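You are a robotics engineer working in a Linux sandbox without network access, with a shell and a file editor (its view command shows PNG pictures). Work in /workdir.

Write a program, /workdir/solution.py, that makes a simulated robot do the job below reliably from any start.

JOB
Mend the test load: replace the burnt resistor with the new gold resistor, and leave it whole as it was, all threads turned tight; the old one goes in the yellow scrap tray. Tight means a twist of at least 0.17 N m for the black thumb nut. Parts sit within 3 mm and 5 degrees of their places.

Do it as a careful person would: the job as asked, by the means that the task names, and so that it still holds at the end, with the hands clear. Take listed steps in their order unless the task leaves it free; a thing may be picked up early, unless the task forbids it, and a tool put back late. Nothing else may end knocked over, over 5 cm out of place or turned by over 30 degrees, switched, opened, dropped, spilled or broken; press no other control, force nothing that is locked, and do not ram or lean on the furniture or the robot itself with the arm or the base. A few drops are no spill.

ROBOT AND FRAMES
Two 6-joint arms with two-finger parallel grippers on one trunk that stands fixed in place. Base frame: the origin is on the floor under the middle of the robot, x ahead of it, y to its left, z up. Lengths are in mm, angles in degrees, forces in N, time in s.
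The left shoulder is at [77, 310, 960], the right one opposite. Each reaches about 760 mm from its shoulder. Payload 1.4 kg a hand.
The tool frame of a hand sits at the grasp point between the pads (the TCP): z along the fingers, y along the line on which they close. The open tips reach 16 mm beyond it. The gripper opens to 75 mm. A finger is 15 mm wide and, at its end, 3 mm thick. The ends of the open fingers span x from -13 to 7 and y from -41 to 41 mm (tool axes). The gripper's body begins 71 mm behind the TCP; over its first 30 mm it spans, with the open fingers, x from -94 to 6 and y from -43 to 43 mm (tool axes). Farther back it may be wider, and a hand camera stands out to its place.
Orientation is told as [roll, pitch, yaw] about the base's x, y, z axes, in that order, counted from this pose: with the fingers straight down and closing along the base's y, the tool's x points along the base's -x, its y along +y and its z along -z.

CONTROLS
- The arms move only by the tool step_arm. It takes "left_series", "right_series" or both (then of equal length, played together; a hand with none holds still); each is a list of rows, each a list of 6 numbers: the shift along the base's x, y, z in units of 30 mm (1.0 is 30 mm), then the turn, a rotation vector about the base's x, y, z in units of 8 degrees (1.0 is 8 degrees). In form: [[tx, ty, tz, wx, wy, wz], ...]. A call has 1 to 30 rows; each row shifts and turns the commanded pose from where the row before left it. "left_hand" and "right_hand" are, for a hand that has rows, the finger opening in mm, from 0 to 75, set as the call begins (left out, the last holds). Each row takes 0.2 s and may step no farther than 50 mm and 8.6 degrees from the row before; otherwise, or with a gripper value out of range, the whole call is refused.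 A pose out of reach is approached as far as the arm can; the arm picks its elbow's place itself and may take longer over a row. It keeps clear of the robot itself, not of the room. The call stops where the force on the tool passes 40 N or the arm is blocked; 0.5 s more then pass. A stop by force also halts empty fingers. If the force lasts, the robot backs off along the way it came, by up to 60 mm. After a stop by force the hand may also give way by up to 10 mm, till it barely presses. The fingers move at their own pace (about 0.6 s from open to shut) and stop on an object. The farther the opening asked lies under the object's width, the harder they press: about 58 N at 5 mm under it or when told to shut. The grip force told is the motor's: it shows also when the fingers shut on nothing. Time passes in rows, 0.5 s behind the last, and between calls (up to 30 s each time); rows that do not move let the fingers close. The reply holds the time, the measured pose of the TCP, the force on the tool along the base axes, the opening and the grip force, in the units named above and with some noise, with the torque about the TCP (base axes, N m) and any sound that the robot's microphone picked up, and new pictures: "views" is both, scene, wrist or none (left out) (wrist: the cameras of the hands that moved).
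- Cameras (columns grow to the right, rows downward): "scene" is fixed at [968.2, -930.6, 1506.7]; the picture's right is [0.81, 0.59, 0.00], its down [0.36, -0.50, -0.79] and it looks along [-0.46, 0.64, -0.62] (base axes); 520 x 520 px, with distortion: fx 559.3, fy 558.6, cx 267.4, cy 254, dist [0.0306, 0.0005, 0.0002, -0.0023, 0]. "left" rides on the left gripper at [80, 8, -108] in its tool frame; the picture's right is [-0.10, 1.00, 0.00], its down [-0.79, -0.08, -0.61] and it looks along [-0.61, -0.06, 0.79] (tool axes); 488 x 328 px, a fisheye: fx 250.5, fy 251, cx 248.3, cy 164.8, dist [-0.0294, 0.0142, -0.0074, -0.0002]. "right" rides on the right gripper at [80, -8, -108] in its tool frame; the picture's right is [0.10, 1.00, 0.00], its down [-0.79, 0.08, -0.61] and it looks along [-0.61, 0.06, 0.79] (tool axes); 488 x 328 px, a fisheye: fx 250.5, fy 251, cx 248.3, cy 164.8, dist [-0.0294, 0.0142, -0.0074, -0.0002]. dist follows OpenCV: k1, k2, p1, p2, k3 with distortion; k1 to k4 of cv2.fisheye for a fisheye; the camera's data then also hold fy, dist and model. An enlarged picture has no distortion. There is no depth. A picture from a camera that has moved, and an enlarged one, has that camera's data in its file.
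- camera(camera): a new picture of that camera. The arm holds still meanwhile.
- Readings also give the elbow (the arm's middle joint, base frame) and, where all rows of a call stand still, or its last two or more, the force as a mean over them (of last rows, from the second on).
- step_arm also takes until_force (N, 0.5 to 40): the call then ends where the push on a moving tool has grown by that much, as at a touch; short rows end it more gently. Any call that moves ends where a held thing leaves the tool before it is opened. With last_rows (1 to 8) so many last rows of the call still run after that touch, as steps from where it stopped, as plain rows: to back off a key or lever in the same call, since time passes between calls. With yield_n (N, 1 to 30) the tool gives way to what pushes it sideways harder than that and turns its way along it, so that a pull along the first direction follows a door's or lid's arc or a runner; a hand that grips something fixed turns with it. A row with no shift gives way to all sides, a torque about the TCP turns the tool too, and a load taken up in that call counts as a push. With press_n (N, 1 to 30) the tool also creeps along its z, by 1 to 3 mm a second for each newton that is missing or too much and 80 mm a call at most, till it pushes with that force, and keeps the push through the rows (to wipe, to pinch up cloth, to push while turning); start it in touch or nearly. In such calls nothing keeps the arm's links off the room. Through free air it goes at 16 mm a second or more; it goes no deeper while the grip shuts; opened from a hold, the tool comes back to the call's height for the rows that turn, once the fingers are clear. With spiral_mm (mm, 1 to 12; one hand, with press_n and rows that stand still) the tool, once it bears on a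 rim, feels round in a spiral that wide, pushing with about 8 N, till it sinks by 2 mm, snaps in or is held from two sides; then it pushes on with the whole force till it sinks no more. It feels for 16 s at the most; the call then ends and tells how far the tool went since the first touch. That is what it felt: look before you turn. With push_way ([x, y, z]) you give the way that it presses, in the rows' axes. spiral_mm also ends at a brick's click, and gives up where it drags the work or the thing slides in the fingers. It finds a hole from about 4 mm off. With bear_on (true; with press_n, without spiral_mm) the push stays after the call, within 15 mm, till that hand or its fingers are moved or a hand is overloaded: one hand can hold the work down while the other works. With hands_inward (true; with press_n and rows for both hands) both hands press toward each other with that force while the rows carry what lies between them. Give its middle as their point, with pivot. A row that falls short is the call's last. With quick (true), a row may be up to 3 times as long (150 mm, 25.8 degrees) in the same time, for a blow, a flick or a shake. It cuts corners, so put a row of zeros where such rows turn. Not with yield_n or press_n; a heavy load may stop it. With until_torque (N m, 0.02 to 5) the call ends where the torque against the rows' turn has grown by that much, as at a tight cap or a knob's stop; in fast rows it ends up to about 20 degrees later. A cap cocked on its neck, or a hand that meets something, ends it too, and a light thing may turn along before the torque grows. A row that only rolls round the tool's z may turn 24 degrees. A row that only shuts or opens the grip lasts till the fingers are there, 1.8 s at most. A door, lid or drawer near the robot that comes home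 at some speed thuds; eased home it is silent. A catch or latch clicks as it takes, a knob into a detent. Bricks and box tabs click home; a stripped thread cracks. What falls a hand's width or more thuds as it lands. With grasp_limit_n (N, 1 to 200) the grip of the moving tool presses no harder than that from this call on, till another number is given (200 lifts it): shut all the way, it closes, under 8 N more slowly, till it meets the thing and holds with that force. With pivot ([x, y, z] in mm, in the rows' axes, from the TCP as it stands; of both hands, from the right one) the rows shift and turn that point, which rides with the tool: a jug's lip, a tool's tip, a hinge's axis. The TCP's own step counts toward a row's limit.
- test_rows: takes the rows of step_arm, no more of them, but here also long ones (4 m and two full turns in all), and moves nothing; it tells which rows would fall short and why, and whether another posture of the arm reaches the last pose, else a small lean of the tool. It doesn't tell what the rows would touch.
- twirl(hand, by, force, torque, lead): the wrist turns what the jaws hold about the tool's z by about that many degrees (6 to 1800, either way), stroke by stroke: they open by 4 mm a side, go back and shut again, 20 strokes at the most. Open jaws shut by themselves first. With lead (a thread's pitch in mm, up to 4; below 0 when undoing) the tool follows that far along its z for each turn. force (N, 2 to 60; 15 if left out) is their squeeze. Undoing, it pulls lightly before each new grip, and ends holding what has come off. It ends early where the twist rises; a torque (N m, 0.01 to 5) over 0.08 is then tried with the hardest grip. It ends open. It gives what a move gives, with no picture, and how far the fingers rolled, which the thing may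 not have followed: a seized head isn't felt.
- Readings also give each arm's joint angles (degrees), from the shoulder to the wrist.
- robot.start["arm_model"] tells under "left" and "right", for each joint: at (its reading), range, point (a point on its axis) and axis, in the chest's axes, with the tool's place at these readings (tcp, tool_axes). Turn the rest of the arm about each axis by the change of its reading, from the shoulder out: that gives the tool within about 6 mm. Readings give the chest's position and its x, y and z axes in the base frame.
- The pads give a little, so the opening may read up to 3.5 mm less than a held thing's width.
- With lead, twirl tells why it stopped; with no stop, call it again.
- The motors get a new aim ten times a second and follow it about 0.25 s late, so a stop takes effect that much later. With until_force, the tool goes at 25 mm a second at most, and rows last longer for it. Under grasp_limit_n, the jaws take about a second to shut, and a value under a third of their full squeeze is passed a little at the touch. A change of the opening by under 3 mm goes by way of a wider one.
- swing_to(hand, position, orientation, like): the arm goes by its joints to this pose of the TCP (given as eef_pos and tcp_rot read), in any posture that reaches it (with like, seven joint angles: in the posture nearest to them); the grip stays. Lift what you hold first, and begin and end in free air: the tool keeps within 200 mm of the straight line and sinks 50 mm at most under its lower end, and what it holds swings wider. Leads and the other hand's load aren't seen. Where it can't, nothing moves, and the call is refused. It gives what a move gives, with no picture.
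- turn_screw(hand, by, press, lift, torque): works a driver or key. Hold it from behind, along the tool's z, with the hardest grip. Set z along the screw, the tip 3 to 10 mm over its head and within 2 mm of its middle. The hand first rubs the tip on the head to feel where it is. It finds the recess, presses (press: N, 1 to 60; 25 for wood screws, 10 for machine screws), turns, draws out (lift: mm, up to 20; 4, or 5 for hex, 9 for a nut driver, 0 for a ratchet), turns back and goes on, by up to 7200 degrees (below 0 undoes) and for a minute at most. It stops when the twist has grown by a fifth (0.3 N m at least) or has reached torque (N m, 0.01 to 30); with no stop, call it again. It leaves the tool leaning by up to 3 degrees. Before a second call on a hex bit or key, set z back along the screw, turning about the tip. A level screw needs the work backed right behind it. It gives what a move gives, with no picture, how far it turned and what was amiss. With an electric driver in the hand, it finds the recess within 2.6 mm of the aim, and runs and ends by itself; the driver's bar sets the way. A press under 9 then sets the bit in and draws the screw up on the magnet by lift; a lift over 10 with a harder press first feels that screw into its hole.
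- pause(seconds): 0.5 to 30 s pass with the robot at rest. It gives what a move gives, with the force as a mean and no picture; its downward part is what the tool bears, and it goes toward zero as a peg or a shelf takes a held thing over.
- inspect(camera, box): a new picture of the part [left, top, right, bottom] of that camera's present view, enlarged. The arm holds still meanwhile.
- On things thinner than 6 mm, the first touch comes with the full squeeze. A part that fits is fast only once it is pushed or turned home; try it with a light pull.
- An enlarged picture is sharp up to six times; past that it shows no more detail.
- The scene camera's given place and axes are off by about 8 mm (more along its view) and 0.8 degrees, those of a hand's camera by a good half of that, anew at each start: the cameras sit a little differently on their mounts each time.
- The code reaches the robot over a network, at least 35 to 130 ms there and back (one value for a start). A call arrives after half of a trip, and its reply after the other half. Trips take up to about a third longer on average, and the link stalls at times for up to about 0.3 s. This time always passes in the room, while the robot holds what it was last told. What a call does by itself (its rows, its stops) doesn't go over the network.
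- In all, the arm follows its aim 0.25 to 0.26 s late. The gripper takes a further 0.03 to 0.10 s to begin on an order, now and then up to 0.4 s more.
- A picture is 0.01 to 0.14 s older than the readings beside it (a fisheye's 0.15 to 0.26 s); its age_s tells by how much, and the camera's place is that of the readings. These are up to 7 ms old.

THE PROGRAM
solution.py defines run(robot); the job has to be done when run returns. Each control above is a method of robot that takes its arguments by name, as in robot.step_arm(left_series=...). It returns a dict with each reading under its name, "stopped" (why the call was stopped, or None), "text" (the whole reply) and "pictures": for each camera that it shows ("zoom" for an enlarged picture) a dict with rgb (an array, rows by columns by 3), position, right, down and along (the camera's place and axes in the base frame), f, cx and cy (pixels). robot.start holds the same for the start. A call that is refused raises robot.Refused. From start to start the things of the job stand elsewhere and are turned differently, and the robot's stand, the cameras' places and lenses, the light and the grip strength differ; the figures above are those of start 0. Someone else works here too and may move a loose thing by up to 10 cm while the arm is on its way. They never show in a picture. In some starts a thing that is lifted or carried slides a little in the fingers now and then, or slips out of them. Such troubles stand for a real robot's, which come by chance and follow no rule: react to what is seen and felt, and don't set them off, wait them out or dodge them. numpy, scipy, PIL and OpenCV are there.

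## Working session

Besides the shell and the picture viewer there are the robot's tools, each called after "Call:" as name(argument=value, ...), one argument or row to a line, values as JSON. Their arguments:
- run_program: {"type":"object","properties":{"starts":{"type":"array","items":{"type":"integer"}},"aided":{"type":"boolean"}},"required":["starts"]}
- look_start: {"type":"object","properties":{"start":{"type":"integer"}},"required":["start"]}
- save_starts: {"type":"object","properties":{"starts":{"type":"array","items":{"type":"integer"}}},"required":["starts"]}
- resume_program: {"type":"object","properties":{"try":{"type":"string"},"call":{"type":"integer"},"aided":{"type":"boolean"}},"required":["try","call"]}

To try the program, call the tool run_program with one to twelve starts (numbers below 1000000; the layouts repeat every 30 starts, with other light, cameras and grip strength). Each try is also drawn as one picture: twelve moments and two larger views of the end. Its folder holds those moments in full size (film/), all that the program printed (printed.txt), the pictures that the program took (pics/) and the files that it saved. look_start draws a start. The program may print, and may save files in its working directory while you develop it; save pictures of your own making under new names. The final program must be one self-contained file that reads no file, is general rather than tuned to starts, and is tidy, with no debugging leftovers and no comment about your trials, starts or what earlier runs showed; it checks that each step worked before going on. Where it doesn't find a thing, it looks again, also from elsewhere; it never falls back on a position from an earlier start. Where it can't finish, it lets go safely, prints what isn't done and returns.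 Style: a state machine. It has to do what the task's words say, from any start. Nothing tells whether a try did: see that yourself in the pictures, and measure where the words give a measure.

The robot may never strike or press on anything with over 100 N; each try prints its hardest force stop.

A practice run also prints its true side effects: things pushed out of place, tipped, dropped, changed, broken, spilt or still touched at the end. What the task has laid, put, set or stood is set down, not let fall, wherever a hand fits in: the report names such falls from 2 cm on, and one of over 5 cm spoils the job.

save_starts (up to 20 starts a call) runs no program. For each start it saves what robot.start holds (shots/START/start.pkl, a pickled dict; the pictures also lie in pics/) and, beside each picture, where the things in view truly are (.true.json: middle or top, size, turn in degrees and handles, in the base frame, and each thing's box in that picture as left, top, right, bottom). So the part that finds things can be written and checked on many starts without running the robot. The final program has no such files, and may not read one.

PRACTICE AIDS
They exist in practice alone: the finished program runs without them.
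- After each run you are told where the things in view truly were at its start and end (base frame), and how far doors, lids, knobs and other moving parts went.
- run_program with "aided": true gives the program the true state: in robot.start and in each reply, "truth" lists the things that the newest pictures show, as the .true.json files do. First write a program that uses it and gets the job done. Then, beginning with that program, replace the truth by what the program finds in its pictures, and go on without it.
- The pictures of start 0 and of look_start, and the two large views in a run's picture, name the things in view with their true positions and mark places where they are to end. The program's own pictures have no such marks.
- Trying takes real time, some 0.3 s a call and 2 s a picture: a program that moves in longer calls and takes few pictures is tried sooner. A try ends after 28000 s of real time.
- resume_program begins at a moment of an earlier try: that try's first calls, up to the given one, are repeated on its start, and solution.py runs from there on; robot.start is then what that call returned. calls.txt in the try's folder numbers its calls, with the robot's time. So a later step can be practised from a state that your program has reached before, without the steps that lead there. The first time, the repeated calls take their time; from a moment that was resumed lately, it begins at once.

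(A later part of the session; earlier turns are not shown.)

```bash
cd /workdir; for s in 7 8 11 12 13 15 17 18 19 20 21 24; do echo "== $s"; grep -E "OUT|SEE|CLUES|WAY|convinces|PRINT" runs/017_start$s/log.txt | sed 's/  */ /g; s/array//g' | cut -c1-170; done
```

```text
== 7
[15 22.2] CLUES scrap tray [[50.0, -158.0]] [0.92 1. 1.22]
[21 30.5] fit TRAY_OUTLINE [ 47.15 -158.7 7.29] [ 0.6 2.36 -170.79] d [-4.82 -1.34 -1.7 ] sup 0.85 91
[21 30.5] fit TRAY_OUTLINE [ 53.2 -158.31 6.55] [ 1.46 2.02 -170.11] d [ 1.23 -0.95 -2.44] sup 0.83 99
[21 30.5] fit TRAY_OUTLINE [ 56.49 -156.46 7.15] [ -0.09 -0.33 -170.98] d [ 4.52 0.9 -1.83] sup 0.9 123
[21 30.5] fit TRAY_OUTLINE [ 44. -167.58 4.87] [ 5.05 5.15 -1.32] d [ 1.04 -1.08 -1.81] sup 0.18 48
[21 30.5] fit TRAY_OUTLINE [ 42.13 -159.58 9.85] [ 6.74 6.24 -2.37] d [-0.83 6.92 3.17] sup 0.11 26
[21 30.5] fit TRAY_OUTLINE [ 44.24 -162.11 11.74] [ 5.18 4.05 -5.35] d [1.29 4.39 5.05] sup 0.14 21
[21 30.5] fit TRAY_OUTLINE [ 54.47 -172.16 8.91] [ 2.82 -0.96 50.53] d [ 1.59 -0.07 0.05] sup 0.1 16
[21 30.5] fit TRAY_OUTLINE [ 52.76 -169.58 8.11] [ 0.23 -0.41 51.18] d [-0.12 2.51 -0.76] sup 0.12 16
[21 30.5] fit TRAY_OUTLINE [ 55.64 -168.75 8.87] [ 0.2 -1.52 54.66] d [2.76 3.34 0.01] sup 0.09 19
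[21 30.5] fit TRAY_OUTLINE [ 47.27 -167.68 3.98] [-0.34 5. 9.13] d [ 2.37 0.98 -3.31] sup 0.36 62
[21 30.5] fit TRAY_OUTLINE [ 48.42 -166.73 13. ] [-1.93 7.92 19.94] d [3.51 1.93 5.7 ] sup 0.17 26
[21 30.5] fit TRAY_OUTLINE [ 44.84 -165.71 12.53] [ 1.56 6.56 19.26] d [-0.06 2.95 5.24] sup 0.19 28
[21 30.5] fit TRAY_OUTLINE [ 47.15 -158.69 7.29] [ 0.61 2.36 -170.79] d [-4.8 -1.43 -1.69] sup 0.85 90
[21 30.5] fit TRAY_OUTLINE [ 53.2 -158.31 6.54] [ 1.46 2.02 -170.11] d [ 1.25 -1.04 -2.44] sup 0.83 99
[21 30.5] fit TRAY_OUTLINE [ 56.49 -156.46 7.15] [ -0.08 -0.32 -170.97] d [ 4.54 0.81 -1.83] sup 0.9 123
[21 30.5] convinces scrap tray True 0.81 313
[21 30.5] OUT scrap tray [ 50.06 -157.74] (([ 49.6, -155.8, 23.2]), -171, 0) TRUE [([46.0, -155.0, 21.0], 99.0, 0)]
[23 37.2] CLUES new resistor [[133.0, 406.0], [-62.0, 119.0]] [0.91 0.95 1.06]
[32 48.1] convinces new resistor True 0.72 293
[32 48.1] OUT new resistor [-62. 119.08] (([-56.5, 118.1, 18. ]), -19, 0) TRUE [([-56.0, 118.0, 18.0], -108.0, 0)]
== 8
[14 19.6] CLUES scrap tray [[1.0, -175.0]] [1.31 1.39 1.57]
[20 29.8] fit TRAY_OUTLINE [ -0.95 -178.82 7.42] [ 0.9 4.99 -179.6 ] d [-1.56 -5.87 -1.18] sup 0.63 107
[20 29.8] fit TRAY_OUTLINE [ 3.54 -183. 5.18] [ 1.38 1.09 -179.76] d [ 2.93 -10.04 -3.42] sup 0.81 119
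[20 29.8] fit TRAY_OUTLINE [ 1.93 -176.69 6.98] [ -1.93 0.11 -179.93] d [ 1.32 -3.73 -1.62] sup 0.89 120
[20 29.8] fit TRAY_OUTLINE [ -6.83 -180.51 9.19] [ 0.44 0.85 -10.92] d [-2.84 -0.98 0.22] sup 0.15 21
[20 29.8] fit TRAY_OUTLINE [ 1.73 -181.45 7.15] [-8.58 -0.35 -9.98] d [ 5.73 -1.92 -1.81] sup 0.13 35
[20 29.8] fit TRAY_OUTLINE [ -1.99 -183.33 12.17] [-10.37 3.64 -12.28] d [ 2.01 -3.8 3.2 ] sup 0.1 34
[20 29.8] fit TRAY_OUTLINE [ 0.94 -163.88 9.83] [ -2.38 1.1 -156.08] d [-0.37 0.21 0.8 ] sup 0.12 16
[20 29.8] fit TRAY_OUTLINE [ 1.04 -161.69 9.18] [ -0.37 2.53 -147.56] d [-0.28 2.41 0.14] sup 0.15 20
[20 29.8] fit TRAY_OUTLINE [ 0.3 -160.88 11.26] [ -0.87 -6.67 -157.15] d [-1.02 3.21 2.23] sup 0.13 18
[20 29.8] fit TRAY_OUTLINE [ -0.34 -187.39 6.84] [ 0.39 2.12 11.27] d [ 1.51 0.01 -2.17] sup 0.13 23
[20 29.8] fit TRAY_OUTLINE [ -2.42 -187.69 9.95] [ 0.49 0.29 13.32] d [-0.58 -0.29 0.94] sup 0.14 29
[20 29.8] fit TRAY_OUTLINE [ -0.19 -183.77 8.81] [ 9.75 1.18 11.26] d [ 1.66 3.63 -0.2 ] sup 0.13 38
[20 29.8] fit TRAY_OUTLINE [ -0.92 -179.08 7.1 ] [ 0.82 4.74 -179.64] d [-1.56 -6.29 -1.49] sup 0.63 107
[20 29.8] fit TRAY_OUTLINE [ 3.54 -183. 5.17] [ 1.39 1.09 -179.76] d [ 2.9 -10.21 -3.42] sup 0.81 119
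[20 29.8] fit TRAY_OUTLINE [ 1.92 -176.71 6.99] [ -1.94 0.03 -179.96] d [ 1.27 -3.92 -1.6 ] sup 0.89 120
[20 29.8] convinces scrap tray True 0.81 346
[20 29.8] OUT scrap tray [ 1.07 -175.17] (([ -0.1, -178.1, 22.4]), -180, 0) TRUE [([0.0, -175.0, 21.0], -90.0, 0)]
[22 36.5] CLUES new resistor [[134.0, 404.0], [-124.0, -28.0], [112.0, -215.0], [114.0, 534.0]] [1.11 1.16 1.31]
[28 48.1] convinces new resistor True 0.96 328
[28 48.1] OUT new resistor [-123.82 -27.86] (([-118.5, -39. , 8.9]), 88, 90) TRUE [([-118.0, -39.0, 9.0], 177.0, 90)]
[30 53.9] WAY 5.57 (-90, 56, 72, 9, 0, 0, 0, 0) [-2. 40. -0.]
[32 59.7] convinces new resistor True 0.71 104
[32 59.7] SEE new resistor (([-116.9, -39.5, 8.9]), 87, 90) TRUE [([-118.0, -39.0, 9.0], 177.0, 90)]
[35 63.3] convinces new resistor True 0.59 96
[35 63.3] SEE new resistor (([-115.8, -39.4, 8.9]), 87, 90) TRUE [([-118.0, -39.0, 9.0], 177.0, 90)]
[39 69.4] PRINT Could not find the new resistor and lay it face up: the fingers met something
[43 76.2] CLUES new resistor [[-126.0, -33.0], [112.0, -224.0]] [1.22 1.29 1.51]
[49 86.7] convinces new resistor True 0.96 327
[49 86.7] OUT new resistor [-126.02 -33.03] (([-118.5, -39.2, 8.9]), 88, 90) TRUE [([-118.0, -39.0, 9.0], 177.0, 90)]
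[51 92.3] WAY 2.83 (-90, 56, 72, 9, 0, 0, 0, 0) [-2. 29. -0.]
[53 98.2] convinces new resistor True 0.7 104
[53 98.2] SEE new resistor (([-117.4, -39.2, 8.9]), 87, 90) TRUE [([-118.0, -39.0, 9.0], 177.0, 90)]
[56 101.8] convinces new resistor True 0.56 96
[56 101.8] SEE new resistor (([-116.7, -39. , 8.9]), 87, 90) TRUE [([-118.0, -39.0, 9.0], 177.0, 90)]
[67 116.1] convinces new resistor True 0.87 136
[67 116.1] SEE new resistor (([-115.1, -39.5, 31.6]), 86, 89) held TRUE [([-117.0, -39.0, 32.0], 91.0, 90)]
[69 120.9] convinces new resistor True 0.72 103
[69 120.9] SEE new resistor (([-65.5, 214.9, 53.1]), 60, 27) held TRUE [([-62.0, 214.0, 52.0], -31.0, 30)]
[82 137.3] convinces new resistor True 0.67 101
[82 137.3] SEE new resistor (([-59.6, 212.7, 18. ]), 62, 0) TRUE [([-60.0, 211.0, 18.0], -30.0, 0)]
== 11
[15 23.4] CLUES scrap tray [[3.0, -177.0]] [1.2 1.26 1.61]
[21 32.2] fit TRAY_OUTLINE [ 1.35 -176.98 6.14] [ 0.79 0.18 -179.98] d [-4.96 -0.97 -2.99] sup 0.84 85
[21 32.2] fit TRAY_OUTLINE [ 6.52 -179.61 5.85] [ 0.76 -0.57 -179.72] d [ 0.21 -3.6 -3.29] sup 0.48 86
[21 32.2] fit TRAY_OUTLINE [ 6.55 -176.93 4.9 ] [ 1.69 0.25 179.83] d [ 0.24 -0.92 -4.24] sup 0.87 119
[21 32.2] fit TRAY_OUTLINE [ 1.34 -189.02 6.08] [ 0.23 -0.45 -0.04] d [ 4.94 -1.68 -2.75] sup 0.29 58
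[21 32.2] fit TRAY_OUTLINE [ -1.36 -185.08 13.14] [-0.43 -1.35 0.07] d [2.24 2.26 4.3 ] sup 0.27 45
[21 32.2] fit TRAY_OUTLINE [ -6.56 -183.74 13.52] [-0.81 2.39 -1.47] d [-2.96 3.6 4.68] sup 0.22 50
[21 32.2] fit TRAY_OUTLINE [ 3.18 -162.03 10.88] [ 7.08 -14.5 -173.49] d [-0.67 5.6 1.54] sup 0.53 64
[21 32.2] fit TRAY_OUTLINE [ 2.92 -165.25 13.36] [ -8.61 9.11 -172.07] d [-0.93 2.38 4.02] sup 0.09 32
[21 32.2] fit TRAY_OUTLINE [ 3.77 -169.03 8.03] [ -0.79 -1.11 -170.1 ] d [-0.09 -1.4 -1.31] sup 0.11 19
[21 32.2] fit TRAY_OUTLINE [ 6.16 -189.41 9.26] [-0.64 0.6 40.41] d [1.06 1.06 0.99] sup 0.1 15
[21 32.2] fit TRAY_OUTLINE [ 3.89 -188.73 9.41] [ 2.18 -1.3 44.28] d [-1.21 1.73 1.14] sup 0.13 18
[21 32.2] fit TRAY_OUTLINE [ 5.17 -192.29 12.45] [-0.72 1.72 37.83] d [ 0.07 -1.83 4.18] sup 0.09 13
[21 32.2] fit TRAY_OUTLINE [ 1.35 -176.98 6.14] [ 0.8 0.18 -179.98] d [-4.88 -1.14 -2.99] sup 0.84 85
[21 32.2] fit TRAY_OUTLINE [ 6.52 -179.62 5.84] [ 0.76 -0.56 -179.72] d [ 0.29 -3.77 -3.29] sup 0.48 86
[21 32.2] fit TRAY_OUTLINE [ 6.55 -176.93 4.89] [ 1.69 0.25 179.83] d [ 0.32 -1.08 -4.24] sup 0.87 119
[21 32.2] convinces scrap tray True 0.84 290
[21 32.2] OUT scrap tray [ 2.74 -177.37] (([ 2.9, -176.2, 20.5]), -180, 0) TRUE [([0.0, -175.0, 21.0], -90.0, 0)]
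[23 38.7] CLUES new resistor [[136.0, 412.0], [60.0, 164.0]] [1.05 1.1 1.37]
[29 48.9] convinces new resistor True 0.61 304
[29 48.9] OUT new resistor [ 60.33 164.23] (([ 66.2, 172.3, 18. ]), 106, 0) TRUE [([66.0, 167.0, 18.0], 16.0, 0)]
== 12
[15 21.2] CLUES scrap tray [[2.0, -176.0]] [1.2 1.25 1.39]
[21 31.0] fit TRAY_OUTLINE [ -0.38 -178.97 6.98] [ 0.68 4.3 -179.64] d [-3.46 -2.08 -1.84] sup 0.63 107
[21 31.0] fit TRAY_OUTLINE [ 4.3 -183.27 6.04] [ 1.5 1.05 -179.67] d [ 1.21 -6.38 -2.78] sup 0.81 119
[21 31.0] fit TRAY_OUTLINE [ 3.33 -176.42 6.84] [ -1.9 -0.18 -179.85] d [ 0.24 0.47 -1.98] sup 0.89 120
[21 31.0] fit TRAY_OUTLINE [ -1.61 -184.57 5.36] [0.11 5.51 0.06] d [-3.7 2.74 -3.5 ] sup 0.35 74
[21 31.0] fit TRAY_OUTLINE [ 4.67 -185.46 5.52] [ 3.63 -1.54 1.26] d [ 2.59 1.86 -3.34] sup 0.66 93
[21 31.0] fit TRAY_OUTLINE [ 4.43 -190.27 5.39] [0.23 0.48 0.34] d [ 2.34 -2.95 -3.47] sup 0.33 68
[21 31.0] fit TRAY_OUTLINE [ -0.79 -183.35 8.65] [-7.05 3.72 8.01] d [ 2.14 -1.82 -0.54] sup 0.19 26
[21 31.0] fit TRAY_OUTLINE [ -2.79 -179.87 14.6 ] [-0.3 5.01 7.17] d [0.14 1.66 5.41] sup 0.13 21
[21 31.0] fit TRAY_OUTLINE [ -2.11 -181.59 13.93] [ 9.14 4.42 11.52] d [ 0.81 -0.06 4.74] sup 0.1 35
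[21 31.0] fit TRAY_OUTLINE [ 3.97 -173.34 7.36] [ 2.54 -2.47 -158.24] d [-1.35 -0.22 -1.03] sup 0.12 17
[21 31.0] fit TRAY_OUTLINE [ 4.21 -172.38 8.3 ] [ -0.22 -0.72 -153.45] d [-1.11 0.75 -0.09] sup 0.11 17
[21 31.0] fit TRAY_OUTLINE [ 4.55 -172.95 4.61] [ -0.26 4.94 -158.62] d [-0.77 0.17 -3.78] sup 0.13 17
[21 31.0] fit TRAY_OUTLINE [ -0.38 -178.94 7.01] [ 0.67 4.33 -179.64] d [-3.4 -1.89 -1.81] sup 0.65 108
[21 31.0] fit TRAY_OUTLINE [ 4.3 -183.27 6.05] [ 1.49 1.05 -179.67] d [ 1.28 -6.22 -2.77] sup 0.81 119
[21 31.0] fit TRAY_OUTLINE [ 3.33 -176.43 6.84] [ -1.9 -0.2 -179.86] d [ 0.31 0.62 -1.98] sup 0.89 120
[21 31.0] convinces scrap tray True 0.79 346
[21 31.0] OUT scrap tray [ 1.64 -176.07] (([ 0.8, -177.8, 22.9]), -180, 0) TRUE [([0.0, -175.0, 21.0], -90.0, 0)]
[23 37.8] CLUES new resistor [[136.0, 407.0], [113.0, -213.0], [-32.0, 169.0], [117.0, 538.0]] [0.98 1.01 1.11]
[29 47.8] convinces new resistor True 0.79 307
[29 47.8] OUT new resistor [-31.69 169.36] (([-27.2, 172.5, 18. ]), -14, 0) TRUE [([-28.0, 169.0, 18.0], -105.0, 0)]
== 13
[15 21.3] CLUES scrap tray [[9.0, -172.0]] [0.8 0.89 1.06]
[21 29.7] fit TRAY_OUTLINE [ 8.19 -179.03 4.7 ] [ 1.01 -0.86 -20.95] d [ 0.65 -2.1 -4.34] sup 0.8 77
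[21 29.7] fit TRAY_OUTLINE [ 13.27 -175.38 4.52] [ -0.19 0.22 -22.23] d [ 5.73 1.56 -4.52] sup 0.91 124
[21 29.7] fit TRAY_OUTLINE [ 13.71 -172.15 7.36] [ 1.33 1.16 -20.66] d [ 6.17 4.79 -1.69] sup 0.56 95
[21 29.7] fit TRAY_OUTLINE [ 8.21 -178.92 4.75] [ -1.16 -1.38 158.99] d [-4.5 -6.65 -3.77] sup 0.8 77
[21 29.7] fit TRAY_OUTLINE [ 13.28 -175.41 4.49] [ 0.28 0.28 157.74] d [ 0.57 -3.13 -4.02] sup 0.91 124
[21 29.7] fit TRAY_OUTLINE [ 15.49 -171.18 6.37] [ 1.69 1.08 156.05] d [ 2.79 1.1 -2.15] sup 0.25 62
[21 29.7] fit TRAY_OUTLINE [ 11.9 -189.57 6.79] [ 3.3 -0.9 -4.27] d [-0.91 -3.97 -2.16] sup 0.13 19
[21 29.7] fit TRAY_OUTLINE [ 12.1 -184.58 9.94] [ 2.68 0.74 -2.49] d [-0.71 1.02 0.99] sup 0.16 23
[21 29.7] fit TRAY_OUTLINE [ 12.27 -181.29 8.04] [ 1.87 0.12 -4.41] d [-0.55 4.3 -0.91] sup 0.17 23
[21 29.7] fit TRAY_OUTLINE [ 19.89 -179.4 8.28] [ -1.09 -4.68 158.07] d [-5.51 0.35 -0.6 ] sup 0.38 47
[21 29.7] fit TRAY_OUTLINE [ 20.42 -179.02 3.26] [ 8.64 2.3 153.27] d [-4.98 0.73 -5.63] sup 0.4 74
[21 29.7] fit TRAY_OUTLINE [ 30.78 -177.89 5.93] [ -1.22 -2.75 158.2 ] d [ 5.38 1.86 -2.95] sup 0.21 71
[21 29.7] fit TRAY_OUTLINE [ 8.19 -179.07 4.69] [ 1.02 -0.87 -20.93] d [ 0.73 -2.21 -4.36] sup 0.8 77
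[21 29.7] fit TRAY_OUTLINE [ 13.27 -175.39 4.51] [ -0.19 0.21 -22.24] d [ 5.81 1.47 -4.53] sup 0.91 124
[21 29.7] fit TRAY_OUTLINE [ 15.07 -172.07 6.47] [ 1.11 0.91 -20.85] d [ 7.61 4.8 -2.57] sup 0.69 105
[21 29.7] convinces scrap tray True 0.78 296
[21 29.7] OUT scrap tray [ 8.73 -172.14] (([ 9.8, -172.7, 21.4]), -21, 0) TRUE [([9.0, -171.0, 21.0], -112.0, 0)]
[23 36.2] CLUES new resistor [[133.0, 405.0], [11.0, 191.0], [101.0, -209.0]] [0.75 0.82 0.95]
[29 46.0] convinces new resistor True 0.62 285
[29 46.0] OUT new resistor [ 11.03 190.88] (([ 20.1, 192.6, 20. ]), 52, 5) TRUE [([20.0, 192.0, 18.0], -38.0, 0)]
== 15
[15 20.8] CLUES scrap tray [[3.0, -177.0]] [1.12 1.25 1.48]
[21 28.9] fit TRAY_OUTLINE [ 0.05 -177.92 6.8 ] [ 0.18 -0.51 -0.23] d [ 0.58 -0.36 -1.73] sup 0.85 85
[21 28.9] fit TRAY_OUTLINE [ 5.5 -180.1 4.89] [ 1.82 -1.01 0.46] d [ 6.03 -2.54 -3.63] sup 0.77 115
[21 28.9] fit TRAY_OUTLINE [ 7.22 -176.34 5.87] [ 0.19 0.62 -0.34] d [ 7.75 1.22 -2.65] sup 0.88 120
[21 28.9] fit TRAY_OUTLINE [ 5.46 -174.01 13.56] [ 8.03 11.49 -169.29] d [-1.58 -3.46 5.01] sup 0.2 42
[21 28.9] fit TRAY_OUTLINE [ 7.39 -170.83 9.73] [ -0.4 -0.6 -164.16] d [ 0.35 -0.28 1.18] sup 0.09 14
[21 28.9] fit TRAY_OUTLINE [ 6.22 -169.61 9.45] [ -2.88 -0.1 -158.17] d [-0.82 0.94 0.89] sup 0.13 19
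[21 28.9] fit TRAY_OUTLINE [ -0.36 -183.87 5.73] [ 0.27 2.41 -0.23] d [ 1.34 1.72 -3.45] sup 0.28 58
[21 28.9] fit TRAY_OUTLINE [ 1.91 -182.98 8.21] [1.29 1.28 6.26] d [ 3.6 2.62 -0.97] sup 0.24 35
[21 28.9] fit TRAY_OUTLINE [ 0.99 -187.41 10.82] [ 0.37 2.41 -0.17] d [ 2.68 -1.82 1.65] sup 0.35 67
[21 28.9] fit TRAY_OUTLINE [ 6.03 -192.37 8.99] [-4.13 -0.3 44.94] d [-0.09 0.09 0.33] sup 0.12 17
[21 28.9] fit TRAY_OUTLINE [ 7.8 -194.54 10.41] [ 0.92 -1.78 40.28] d [ 1.69 -2.08 1.75] sup 0.12 16
[21 28.9] fit TRAY_OUTLINE [ 8.72 -193.41 10.75] [-0.55 1.23 35.81] d [ 2.61 -0.95 2.09] sup 0.09 13
[21 28.9] fit TRAY_OUTLINE [ 0.05 -177.92 6.8 ] [ 0.18 -0.51 -0.23] d [ 0.17 -0.46 -1.72] sup 0.85 85
[21 28.9] fit TRAY_OUTLINE [ 5.5 -180.09 4.9 ] [ 1.82 -1.01 0.46] d [ 5.61 -2.63 -3.62] sup 0.77 115
[21 28.9] fit TRAY_OUTLINE [ 5.58 -175.7 7.21] [-0.33 1.11 -1. ] d [ 5.69 1.76 -1.31] sup 0.72 107
[21 28.9] convinces scrap tray True 0.83 320
[21 28.9] OUT scrap tray [ 3.31 -176.68] (([ 2. , -176. , 21.9]), 0, 0) TRUE [([0.0, -175.0, 21.0], -90.0, 0)]
[23 35.2] CLUES new resistor [[134.0, 407.0], [21.0, 144.0]] [1.2 1.32 1.55]
[29 45.3] convinces new resistor True 0.73 295
[29 45.3] OUT new resistor [ 20.7 143.74] (([ 26.4, 145. , 22.7]), 91, 7) TRUE [([29.0, 143.0, 18.0], -179.0, 0)]
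== 17
[15 20.4] CLUES scrap tray [[4.0, -177.0]] [1.04 1.14 1.31]
[21 29.0] fit TRAY_OUTLINE [ 3.38 -182.45 6.56] [ -0.2 -2.46 179.52] d [-2.49 2.16 -2.63] sup 0.82 105
[21 29.0] fit TRAY_OUTLINE [ 7.14 -180.53 6.76] [ 1.97 2.64 -179.32] d [ 1.27 4.07 -2.42] sup 0.77 116
[21 29.0] fit TRAY_OUTLINE [ 4.77 -188.27 8.64] [ 3.11 -0.47 179.78] d [-1.1 -3.66 -0.54] sup 0.33 64
[21 29.0] fit TRAY_OUTLINE [ 4.56 -177.37 10.35] [ 2.72 7.2 -12.77] d [1.7 2.12 1.81] sup 0.11 45
[21 29.0] fit TRAY_OUTLINE [ 4.02 -181.79 9.83] [ 1.17 1.54 -11.8 ] d [ 1.17 -2.3 1.29] sup 0.16 22
[21 29.0] fit TRAY_OUTLINE [ 2.38 -181.7 10.37] [ -6.63 2.42 -13.28] d [-0.47 -2.21 1.83] sup 0.1 33
[21 29.0] fit TRAY_OUTLINE [ 2. -188.28 10.59] [ 1.34 0.12 22.85] d [ 3.89 -0.02 1.36] sup 0.14 21
[21 29.0] fit TRAY_OUTLINE [ 0.55 -190.47 11.51] [-0.55 2.76 19.54] d [ 2.44 -2.2 2.28] sup 0.12 19
[21 29.0] fit TRAY_OUTLINE [ -1.54 -187.9 9.63] [-0.13 1.23 23.78] d [0.34 0.37 0.4 ] sup 0.09 13
[21 29.0] fit TRAY_OUTLINE [ 5.49 -169.15 6.27] [ 1.25 2.32 -143.94] d [-0.93 2.44 -2.89] sup 0.13 15
[21 29.0] fit TRAY_OUTLINE [ 5.47 -171.53 11.58] [ -3.09 -1.48 -141.32] d [-0.95 0.06 2.42] sup 0.11 15
[21 29.0] fit TRAY_OUTLINE [ 5.37 -173.22 13.27] [ -0.84 0.4 -141.91] d [-1.05 -1.63 4.11] sup 0.12 16
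[21 29.0] fit TRAY_OUTLINE [ 3.38 -182.46 6.55] [ -0.18 -2.46 179.5 ] d [-2.47 2.11 -2.64] sup 0.82 105
[21 29.0] fit TRAY_OUTLINE [ 7.14 -180.54 6.75] [ 1.98 2.64 -179.3 ] d [ 1.29 4.03 -2.43] sup 0.77 116
[21 29.0] fit TRAY_OUTLINE [ 4.7 -188.25 8.68] [ 3.12 -0.47 179.78] d [-1.15 -3.68 -0.5 ] sup 0.33 65
[21 29.0] convinces scrap tray True 0.79 285
[21 29.0] OUT scrap tray [ 3.72 -176.68] (([ 4.9, -180.6, 21. ]), -180, 0) TRUE [([0.0, -175.0, 21.0], -90.0, 0)]
[23 35.9] CLUES new resistor [[135.0, 410.0], [-94.0, 106.0]] [0.93 1.02 1.15]
[32 46.7] convinces new resistor True 0.73 300
[32 46.7] OUT new resistor [-93.67 106.14] (([-89.2, 102.9, 18. ]), 126, 0) TRUE [([-88.0, 103.0, 18.0], -145.0, 0)]
== 18
[15 22.4] CLUES scrap tray [[2.0, -178.0]] [1.29 1.34 1.57]
[21 31.3] fit TRAY_OUTLINE [ -1.49 -178.06 7.13] [-0.2 0.2 -0.06] d [ 0.11 3.26 -1.95] sup 0.85 86
[21 31.3] fit TRAY_OUTLINE [ 4.09 -181.31 4.52] [ 0.06 -0.57 0.3 ] d [ 5.69 0.01 -4.56] sup 0.82 119
[21 31.3] fit TRAY_OUTLINE [ 0.96 -176.76 6.2 ] [-0.38 0.1 -0.03] d [ 2.56 4.56 -2.88] sup 0.73 106
[21 31.3] fit TRAY_OUTLINE [ -5.2 -184.84 6.27] [ 5.05 6.77 -12.96] d [-3.57 0.47 -2.96] sup 0.23 48
[21 31.3] fit TRAY_OUTLINE [ 1.41 -187.36 9.06] [ -4.2 2.33 -17.25] d [ 3.04 -2.05 -0.17] sup 0.18 26
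[21 31.3] fit TRAY_OUTLINE [ -1.95 -187.15 10.56] [ -1.51 2.85 -13.33] d [-0.32 -1.84 1.33] sup 0.23 32
[21 31.3] fit TRAY_OUTLINE [ 3.94 -170.66 5.88] [ -6.68 -1.23 -158.87] d [ 1.85 -2.17 -3.11] sup 0.16 20
[21 31.3] fit TRAY_OUTLINE [ 0.66 -170.27 8.08] [ -2.41 1.95 -150.65] d [-1.43 -1.78 -0.91] sup 0.12 17
[21 31.3] fit TRAY_OUTLINE [ 5.11 -165.72 6.2 ] [ -0.37 1.8 -148.05] d [ 3.03 2.77 -2.79] sup 0.09 17
[21 31.3] fit TRAY_OUTLINE [ -8.97 -181. 8.78] [ 3.52 -4.92 19.91] d [-1.81 1.28 0.14] sup 0.12 14
[21 31.3] fit TRAY_OUTLINE [ -6.23 -181.48 11.14] [ 3.42 -1.79 19.98] d [0.94 0.8 2.5 ] sup 0.14 19
[21 31.3] fit TRAY_OUTLINE [ -6.38 -181.29 10. ] [ 5.49 1.38 20.91] d [0.79 0.99 1.36] sup 0.13 21
[21 31.3] fit TRAY_OUTLINE [ -1.49 -178.05 7.14] [-0.21 0.2 -0.06] d [ 0.07 3.19 -1.94] sup 0.85 86
[21 31.3] fit TRAY_OUTLINE [ 4.09 -181.31 4.52] [ 0.06 -0.57 0.3 ] d [ 5.65 -0.07 -4.56] sup 0.82 119
[21 31.3] fit TRAY_OUTLINE [ 0.97 -176.76 6.2 ] [-0.39 0.11 -0.03] d [ 2.53 4.48 -2.87] sup 0.69 104
[21 31.3] convinces scrap tray True 0.81 309
[21 31.3] OUT scrap tray [ 1.73 -178.44] (([ -0.4, -177.6, 20.7]), 0, 0) TRUE [([0.0, -175.0, 21.0], -90.0, 0)]
[23 38.1] CLUES new resistor [[135.0, 404.0], [-8.0, 253.0], [112.0, -210.0], [115.0, 533.0]] [1.16 1.2 1.39]
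[29 48.4] convinces new resistor True 0.86 319
[29 48.4] OUT new resistor [ -8. 252.57] (([ 2.9, 258.9, 15.6]), 8, 90) TRUE [([3.0, 257.0, 9.0], 142.0, 90)]
[31 55.0] WAY 34.12 (90, 56, 72, 4, 0, 0, 0, 0) [ 98. -34. -0.]
[33 63.7] convinces new resistor False 0.0 36
[34 63.7] convinces new resistor False 0.0 0
[34 63.7] SEE fails new resistor (([ 2.9, 258.9, 15.6]), 8, 90) TRUE [([-75.0, 309.0, 9.0], 97.0, 90)]
[34 63.7] PRINT Could not find the new resistor and lay it face up: the new resistor does not show where it should be
[38 72.5] CLUES new resistor [[114.0, -203.0], [137.0, 433.0], [-69.0, 307.0], [123.0, 543.0]] [1.15 1.18 1.33]
[44 82.8] convinces new resistor True 0.61 284
[44 82.8] OUT new resistor [-68.97 306.98] (([-71. , 312.1, 14.5]), 9, 90) TRUE [([-75.0, 309.0, 9.0], 97.0, 90)]
[46 89.8] WAY 33.2 (90, 56, 72, 4, 0, 0, 0, 0) [ 99. -34. -0.]
[48 98.6] convinces new resistor True 0.84 105
[48 98.6] SEE new resistor (([-74.2, 313.6, 14.4]), 8, 90) TRUE [([-75.0, 309.0, 9.0], 97.0, 90)]
[51 102.3] convinces new resistor True 0.48 90
[51 102.3] SEE new resistor (([-75.3, 313.3, 14.4]), 9, 90) TRUE [([-75.0, 309.0, 9.0], 97.0, 90)]
[62 116.9] convinces new resistor True 0.59 79
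[62 116.9] SEE new resistor (([-72.4, 314.9, 35.4]), 9, 92) held TRUE [([-74.0, 311.0, 31.0], 61.0, 90)]
[64 123.2] convinces new resistor True 0.5 79
[64 123.2] SEE new resistor (([-20.7, 190. , 48.5]), -62, 18) held TRUE [([-26.0, 189.0, 48.0], 28.0, 14)]
[77 139.7] convinces new resistor True 0.6 98
[77 139.7] SEE new resistor (([-24.9, 187.3, 18. ]), -63, 0) TRUE [([-28.0, 186.0, 18.0], 30.0, 0)]
== 19
[15 21.6] CLUES scrap tray [[-4.0, -172.0]] [1.28 1.33 1.45]
[21 30.7] fit TRAY_OUTLINE [ 0.33 -179.45 7.4 ] [ 0.23 -1.89 179.84] d [ 0.22 -0.09 -1.19] sup 0.83 107
[21 30.7] fit TRAY_OUTLINE [ 2.51 -181.51 5.64] [ 1.16 0.76 -179.7 ] d [ 2.4 -2.15 -2.95] sup 0.81 119
[21 30.7] fit TRAY_OUTLINE [ 3.11 -176.92 7. ] [ 1.84 0.62 179.6 ] d [ 3. 2.44 -1.59] sup 0.8 114
[21 30.7] fit TRAY_OUTLINE [ 5.61 -168.4 12.87] [ 5.08 2.75 -168.3 ] d [-0.47 1.48 3.56] sup 0.17 24
[21 30.7] fit TRAY_OUTLINE [ 3.59 -171.89 8.84] [ 0.04 1.87 -167.57] d [-2.49 -2.01 -0.48] sup 0.12 20
[21 30.7] fit TRAY_OUTLINE [ 2.62 -166.37 7.72] [ -0.68 2.59 -166.77] d [-3.47 3.51 -1.59] sup 0.18 25
[21 30.7] fit TRAY_OUTLINE [ -0.71 -182.34 5.09] [ 0.25 0.17 -0.17] d [ 6.35 3.44 -3.98] sup 0.42 84
[21 30.7] fit TRAY_OUTLINE [ -6.9 -182.84 4.01] [-0.55 -0.38 0.04] d [ 0.16 2.94 -5.06] sup 0.05 67
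[21 30.7] fit TRAY_OUTLINE [ -6.71 -190.07 9.89] [-0.19 -2.8 -0.2 ] d [ 0.35 -4.3 0.82] sup 0.29 46
[21 30.7] fit TRAY_OUTLINE [ -5.2 -178.08 7.23] [-2.65 -0.73 14.8 ] d [ 1.23 2.01 -2.19] sup 0.09 13
[21 30.7] fit TRAY_OUTLINE [ -5.44 -179.16 12.87] [ 0.24 -0.26 12.5 ] d [0.98 0.93 3.44] sup 0.14 22
[21 30.7] fit TRAY_OUTLINE [ -5.49 -180.63 13.72] [ 6.22 3.07 11.23] d [ 0.93 -0.54 4.3 ] sup 0.13 39
[21 30.7] fit TRAY_OUTLINE [ 0.33 -179.47 7.38] [ 0.21 -1.89 179.86] d [ 0.16 0.09 -1.21] sup 0.83 107
[21 30.7] fit TRAY_OUTLINE [ 2.54 -181.53 5.62] [ 1.22 0.72 -179.68] d [ 2.37 -1.98 -2.97] sup 0.81 119
[21 30.7] fit TRAY_OUTLINE [ 3.09 -176.92 7.02] [ 1.85 0.62 179.6 ] d [ 2.92 2.64 -1.57] sup 0.8 114
[21 30.7] convinces scrap tray True 0.81 340
[21 30.7] OUT scrap tray [ -3.57 -172.34] (([ 0.6, -178. , 21.6]), 180, 0) TRUE [([0.0, -175.0, 21.0], -90.0, 0)]
[23 37.0] CLUES new resistor [[134.0, 404.0], [17.0, 214.0], [90.0, -209.0]] [1.04 1.07 1.18]
[29 46.6] convinces new resistor True 0.74 298
[29 46.6] OUT new resistor [ 16.76 213.73] (([ 26.7, 214.3, 19.4]), 109, 7) TRUE [([25.0, 214.0, 18.0], 19.0, 0)]
== 20
[14 19.3] CLUES scrap tray [[1.0, -178.0]] [0.79 0.85 1. ]
[20 27.8] fit TRAY_OUTLINE [ 5.68 -174.34 10.35] [ 2.15 0.34 177.77] d [-3.41 0.06 1.19] sup 0.33 51
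[20 27.8] fit TRAY_OUTLINE [ 7.81 -181.63 5.23] [ 1.76 2.15 179.1 ] d [-1.29 -7.23 -3.94] sup 0.54 92
[20 27.8] fit TRAY_OUTLINE [ 5.67 -176.21 8.68] [ 2.18 0.91 179.64] d [-3.43 -1.81 -0.49] sup 0.66 96
[20 27.8] fit TRAY_OUTLINE [ -2.97 -185.29 6.1 ] [ 3.85 0.56 -1.05] d [ 0.21 -0.04 -2.96] sup 0.56 76
[20 27.8] fit TRAY_OUTLINE [ -1.66 -179.71 9.44] [ 4.74 3.03 -3.14] d [1.52 5.54 0.37] sup 0.17 60
[20 27.8] fit TRAY_OUTLINE [ -2.32 -183.13 13.17] [-4.89 1.7 -9.14] d [0.85 2.12 4.1 ] sup 0.19 36
[20 27.8] fit TRAY_OUTLINE [ 4.21 -168.05 13.39] [ 7.52 3.8 -157.21] d [-0.9 -1.59 4.31] sup 0.15 19
[20 27.8] fit TRAY_OUTLINE [ 4.18 -165.46 10.25] [ 0.24 1.44 -155.98] d [-0.93 0.99 1.16] sup 0.12 18
[20 27.8] fit TRAY_OUTLINE [ 2.97 -166.24 9.06] [ 2.4 1.55 -160.83] d [-2.14 0.22 -0.03] sup 0.13 21
[20 27.8] fit TRAY_OUTLINE [ -2.34 -184.61 6.89] [ 4.49 -1.17 2.26] d [ 2.37 3.39 -0.82] sup 0.51 73
[20 27.8] fit TRAY_OUTLINE [ -7.5 -182.53 8.98] [ 9.63 -11.81 13.95] d [-2.79 5.47 1.27] sup 0.25 64
[20 27.8] fit TRAY_OUTLINE [ -4.04 -189.89 10.19] [ 0.95 -3.15 2.3 ] d [ 0.67 -1.89 2.48] sup 0.25 42
[20 27.8] fit TRAY_OUTLINE [ 5.47 -174.39 10.19] [ 2.52 0.75 177.36] d [-3.8 0.12 1.02] sup 0.37 53
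[20 27.8] fit TRAY_OUTLINE [ 7.75 -181.54 5.32] [ 1.83 2.21 179.03] d [-1.52 -7.03 -3.85] sup 0.55 91
[20 27.8] fit TRAY_OUTLINE [ 5.73 -176.22 8.64] [ 2.17 0.9 179.64] d [-3.54 -1.7 -0.52] sup 0.67 97
[20 27.8] convinces scrap tray True 0.59 241
[20 27.8] OUT scrap tray [ 0.98 -178.1 ] (([ 5.7, -177.2, 21.6]), 179, 0) TRUE [([0.0, -175.0, 21.0], -90.0, 0)]
[22 34.5] CLUES new resistor [[133.0, 400.0], [113.0, -213.0], [-90.0, 107.0]] [0.78 0.84 0.97]
[31 45.4] convinces new resistor True 0.62 271
[31 45.4] OUT new resistor [-89.59 106.55] (([-93.2, 119.9, 17.6]), -52, 5) TRUE [([-93.0, 120.0, 18.0], 37.0, 0)]
== 21
[14 19.8] CLUES scrap tray [[3.0, -175.0]] [1.1 1.18 1.4 ]
[20 29.7] fit TRAY_OUTLINE [ 2.22 -177.68 7.84] [ 2.96 -0.3 0.17] d [ 1.67 -3.61 -1.49] sup 0.7 111
[20 29.7] fit TRAY_OUTLINE [ 6.03 -181.34 4.81] [ 1.02 -0.92 0.16] d [ 5.47 -7.27 -4.53] sup 0.81 119
[20 29.7] fit TRAY_OUTLINE [ 4.48 -174.68 7.13] [ 0.21 -0.06 -0.09] d [ 3.92 -0.61 -2.2 ] sup 0.67 103
[20 29.7] fit TRAY_OUTLINE [ -5.19 -186.69 8.47] [ -1.33 1.37 -20.55] d [-3.52 -0.69 -0.99] sup 0.11 22
[20 29.7] fit TRAY_OUTLINE [ 2.3 -187.53 9.45] [ -3.55 -1.22 -16.2 ] d [ 3.97 -1.53 -0.01] sup 0.19 27
[20 29.7] fit TRAY_OUTLINE [ -1.6 -188.7 12.77] [-11.37 2.06 -18.23] d [ 0.07 -2.7 3.31] sup 0.16 32
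[20 29.7] fit TRAY_OUTLINE [ 16.25 -178.42 6.93] [ 0.15 -3.84 179.82] d [-1.62 -5.23 -2.54] sup 0.33 81
[20 29.7] fit TRAY_OUTLINE [ 15.9 -170.97 17.06] [ -0.5 -12.57 179.24] d [-1.97 2.22 7.59] sup 0.27 71
[20 29.7] fit TRAY_OUTLINE [ 15.36 -173.54 7.8 ] [ -0.21 -7.67 179.76] d [-2.51 -0.35 -1.67] sup 0.21 70
[20 29.7] fit TRAY_OUTLINE [ 0.13 -188.65 9.01] [ 1.89 0.86 15.25] d [0.46 0.44 0.55] sup 0.11 21
[20 29.7] fit TRAY_OUTLINE [ 0.06 -184.51 12.49] [2.62 3.74 9.63] d [0.39 4.58 4.03] sup 0.24 32
[20 29.7] fit TRAY_OUTLINE [ -0.18 -186.19 11.85] [10.53 1.97 15.69] d [0.15 2.89 3.39] sup 0.17 40
[20 29.7] fit TRAY_OUTLINE [ 2.22 -177.66 7.87] [ 2.97 -0.25 0.13] d [ 1.68 -3.1 -1.45] sup 0.7 111
[20 29.7] fit TRAY_OUTLINE [ 6.03 -181.35 4.8 ] [ 1.01 -0.93 0.17] d [ 5.49 -6.79 -4.52] sup 0.81 119
[20 29.7] fit TRAY_OUTLINE [ 4.46 -174.68 7.14] [ 0.19 -0.07 -0.09] d [ 3.92 -0.13 -2.19] sup 0.65 102
[20 29.7] convinces scrap tray True 0.73 332
[20 29.7] OUT scrap tray [ 3.34 -175.4 ] (([ 2.6, -176.7, 22.1]), 0, 0) TRUE [([360.0, -75.0, 21.0], -90.0, 0)]
[22 36.8] CLUES new resistor [[133.0, 403.0], [-52.0, 210.0], [111.0, -216.0], [112.0, 532.0]] [0.97 1.01 1.18]
[28 46.7] convinces new resistor True 0.72 299
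[28 46.7] OUT new resistor [-51.61 209.94] (([-47. , 211.3, 18. ]), 77, 0) TRUE [([360.0, 142.0, 26.0], -90.0, 0), ([314.0, 310.0, 18.0], -13.0, 0), ([360.0, 58.0, 26.0],
== 24
[15 21.2] CLUES scrap tray [[1.0, -176.0]] [1.11 1.23 1.5 ]
[21 29.6] fit TRAY_OUTLINE [ -2.12 -179.14 8.93] [ -0.17 0.53 179.7 ] d [-6.45 -3.11 0.07] sup 0.87 85
[21 29.6] fit TRAY_OUTLINE [ 7.44 -181.98 5.4 ] [ 1.27 1.31 -179.48] d [ 3.11 -5.95 -3.45] sup 0.8 120
[21 29.6] fit TRAY_OUTLINE [ 6.88 -174.72 1.52] [ 2.13 0.07 179.57] d [ 2.55 1.31 -7.34] sup 0.8 112
[21 29.6] fit TRAY_OUTLINE [ 2.51 -166.94 12.83] [ 0.09 1.5 -165.25] d [ 0.11 -0.55 4.2 ] sup 0.15 16
[21 29.6] fit TRAY_OUTLINE [ 3.78 -166.05 9.68] [ -2.76 0.9 -161.45] d [1.38 0.35 1.06] sup 0.11 15
[21 29.6] fit TRAY_OUTLINE [ 0.18 -166.9 8.98] [ -2.02 0.48 -154.23] d [-2.22 -0.51 0.36] sup 0.14 20
[21 29.6] fit TRAY_OUTLINE [ -8.78 -178.86 14.25] [ 8.24 4.75 -11.54] d [-3.64 0.63 4.66] sup 0.32 54
[21 29.6] fit TRAY_OUTLINE [ -3.6 -181.57 11.05] [ 0.17 0.48 -16.42] d [ 1.54 -2.08 1.46] sup 0.11 15
[21 29.6] fit TRAY_OUTLINE [ -7.25 -184.26 9.96] [ -6.5 2.6 -16.44] d [-2.11 -4.77 0.37] sup 0.1 26
[21 29.6] fit TRAY_OUTLINE [ -5.28 -190.68 6.9 ] [ 6.46 4.6 -10.74] d [-1.62 2.5 -2.41] sup 0.2 51
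[21 29.6] fit TRAY_OUTLINE [ -0.78 -195.55 13.49] [-5.43 2.25 -8.39] d [ 2.88 -2.36 4.18] sup 0.23 36
[21 29.6] fit TRAY_OUTLINE [ -4.05 -191.78 7.9 ] [ -4.97 2.21 -10.38] d [-0.39 1.41 -1.41] sup 0.1 28
[21 29.6] fit TRAY_OUTLINE [ -2.12 -179.14 8.93] [ -0.17 0.53 179.7 ] d [-6.41 -2.9 0.07] sup 0.87 85
[21 29.6] fit TRAY_OUTLINE [ 7.44 -181.98 5.41] [ 1.27 1.31 -179.47] d [ 3.15 -5.75 -3.45] sup 0.8 120
[21 29.6] fit TRAY_OUTLINE [ 6.91 -174.74 1.49] [ 2.11 0.1 179.56] d [ 2.63 1.49 -7.37] sup 0.81 113
[21 29.6] convinces scrap tray True 0.66 317
[21 29.6] OUT scrap tray [ 0.71 -176.4 ] (([ -0.6, -175.7, 22.9]), 180, 0) TRUE [([0.0, -175.0, 21.0], -90.0, 0)]
[23 36.1] CLUES new resistor [[133.0, 406.0], [6.0, 292.0]] [1.03 1.11 1.33]
[29 45.4] convinces new resistor True 0.84 318
[29 45.4] OUT new resistor [ 6.1 292.46] (([ 15.2, 300. , 15.4]), 179, 0) TRUE [([20.0, 297.0, 10.0], -91.0, 0)]
```

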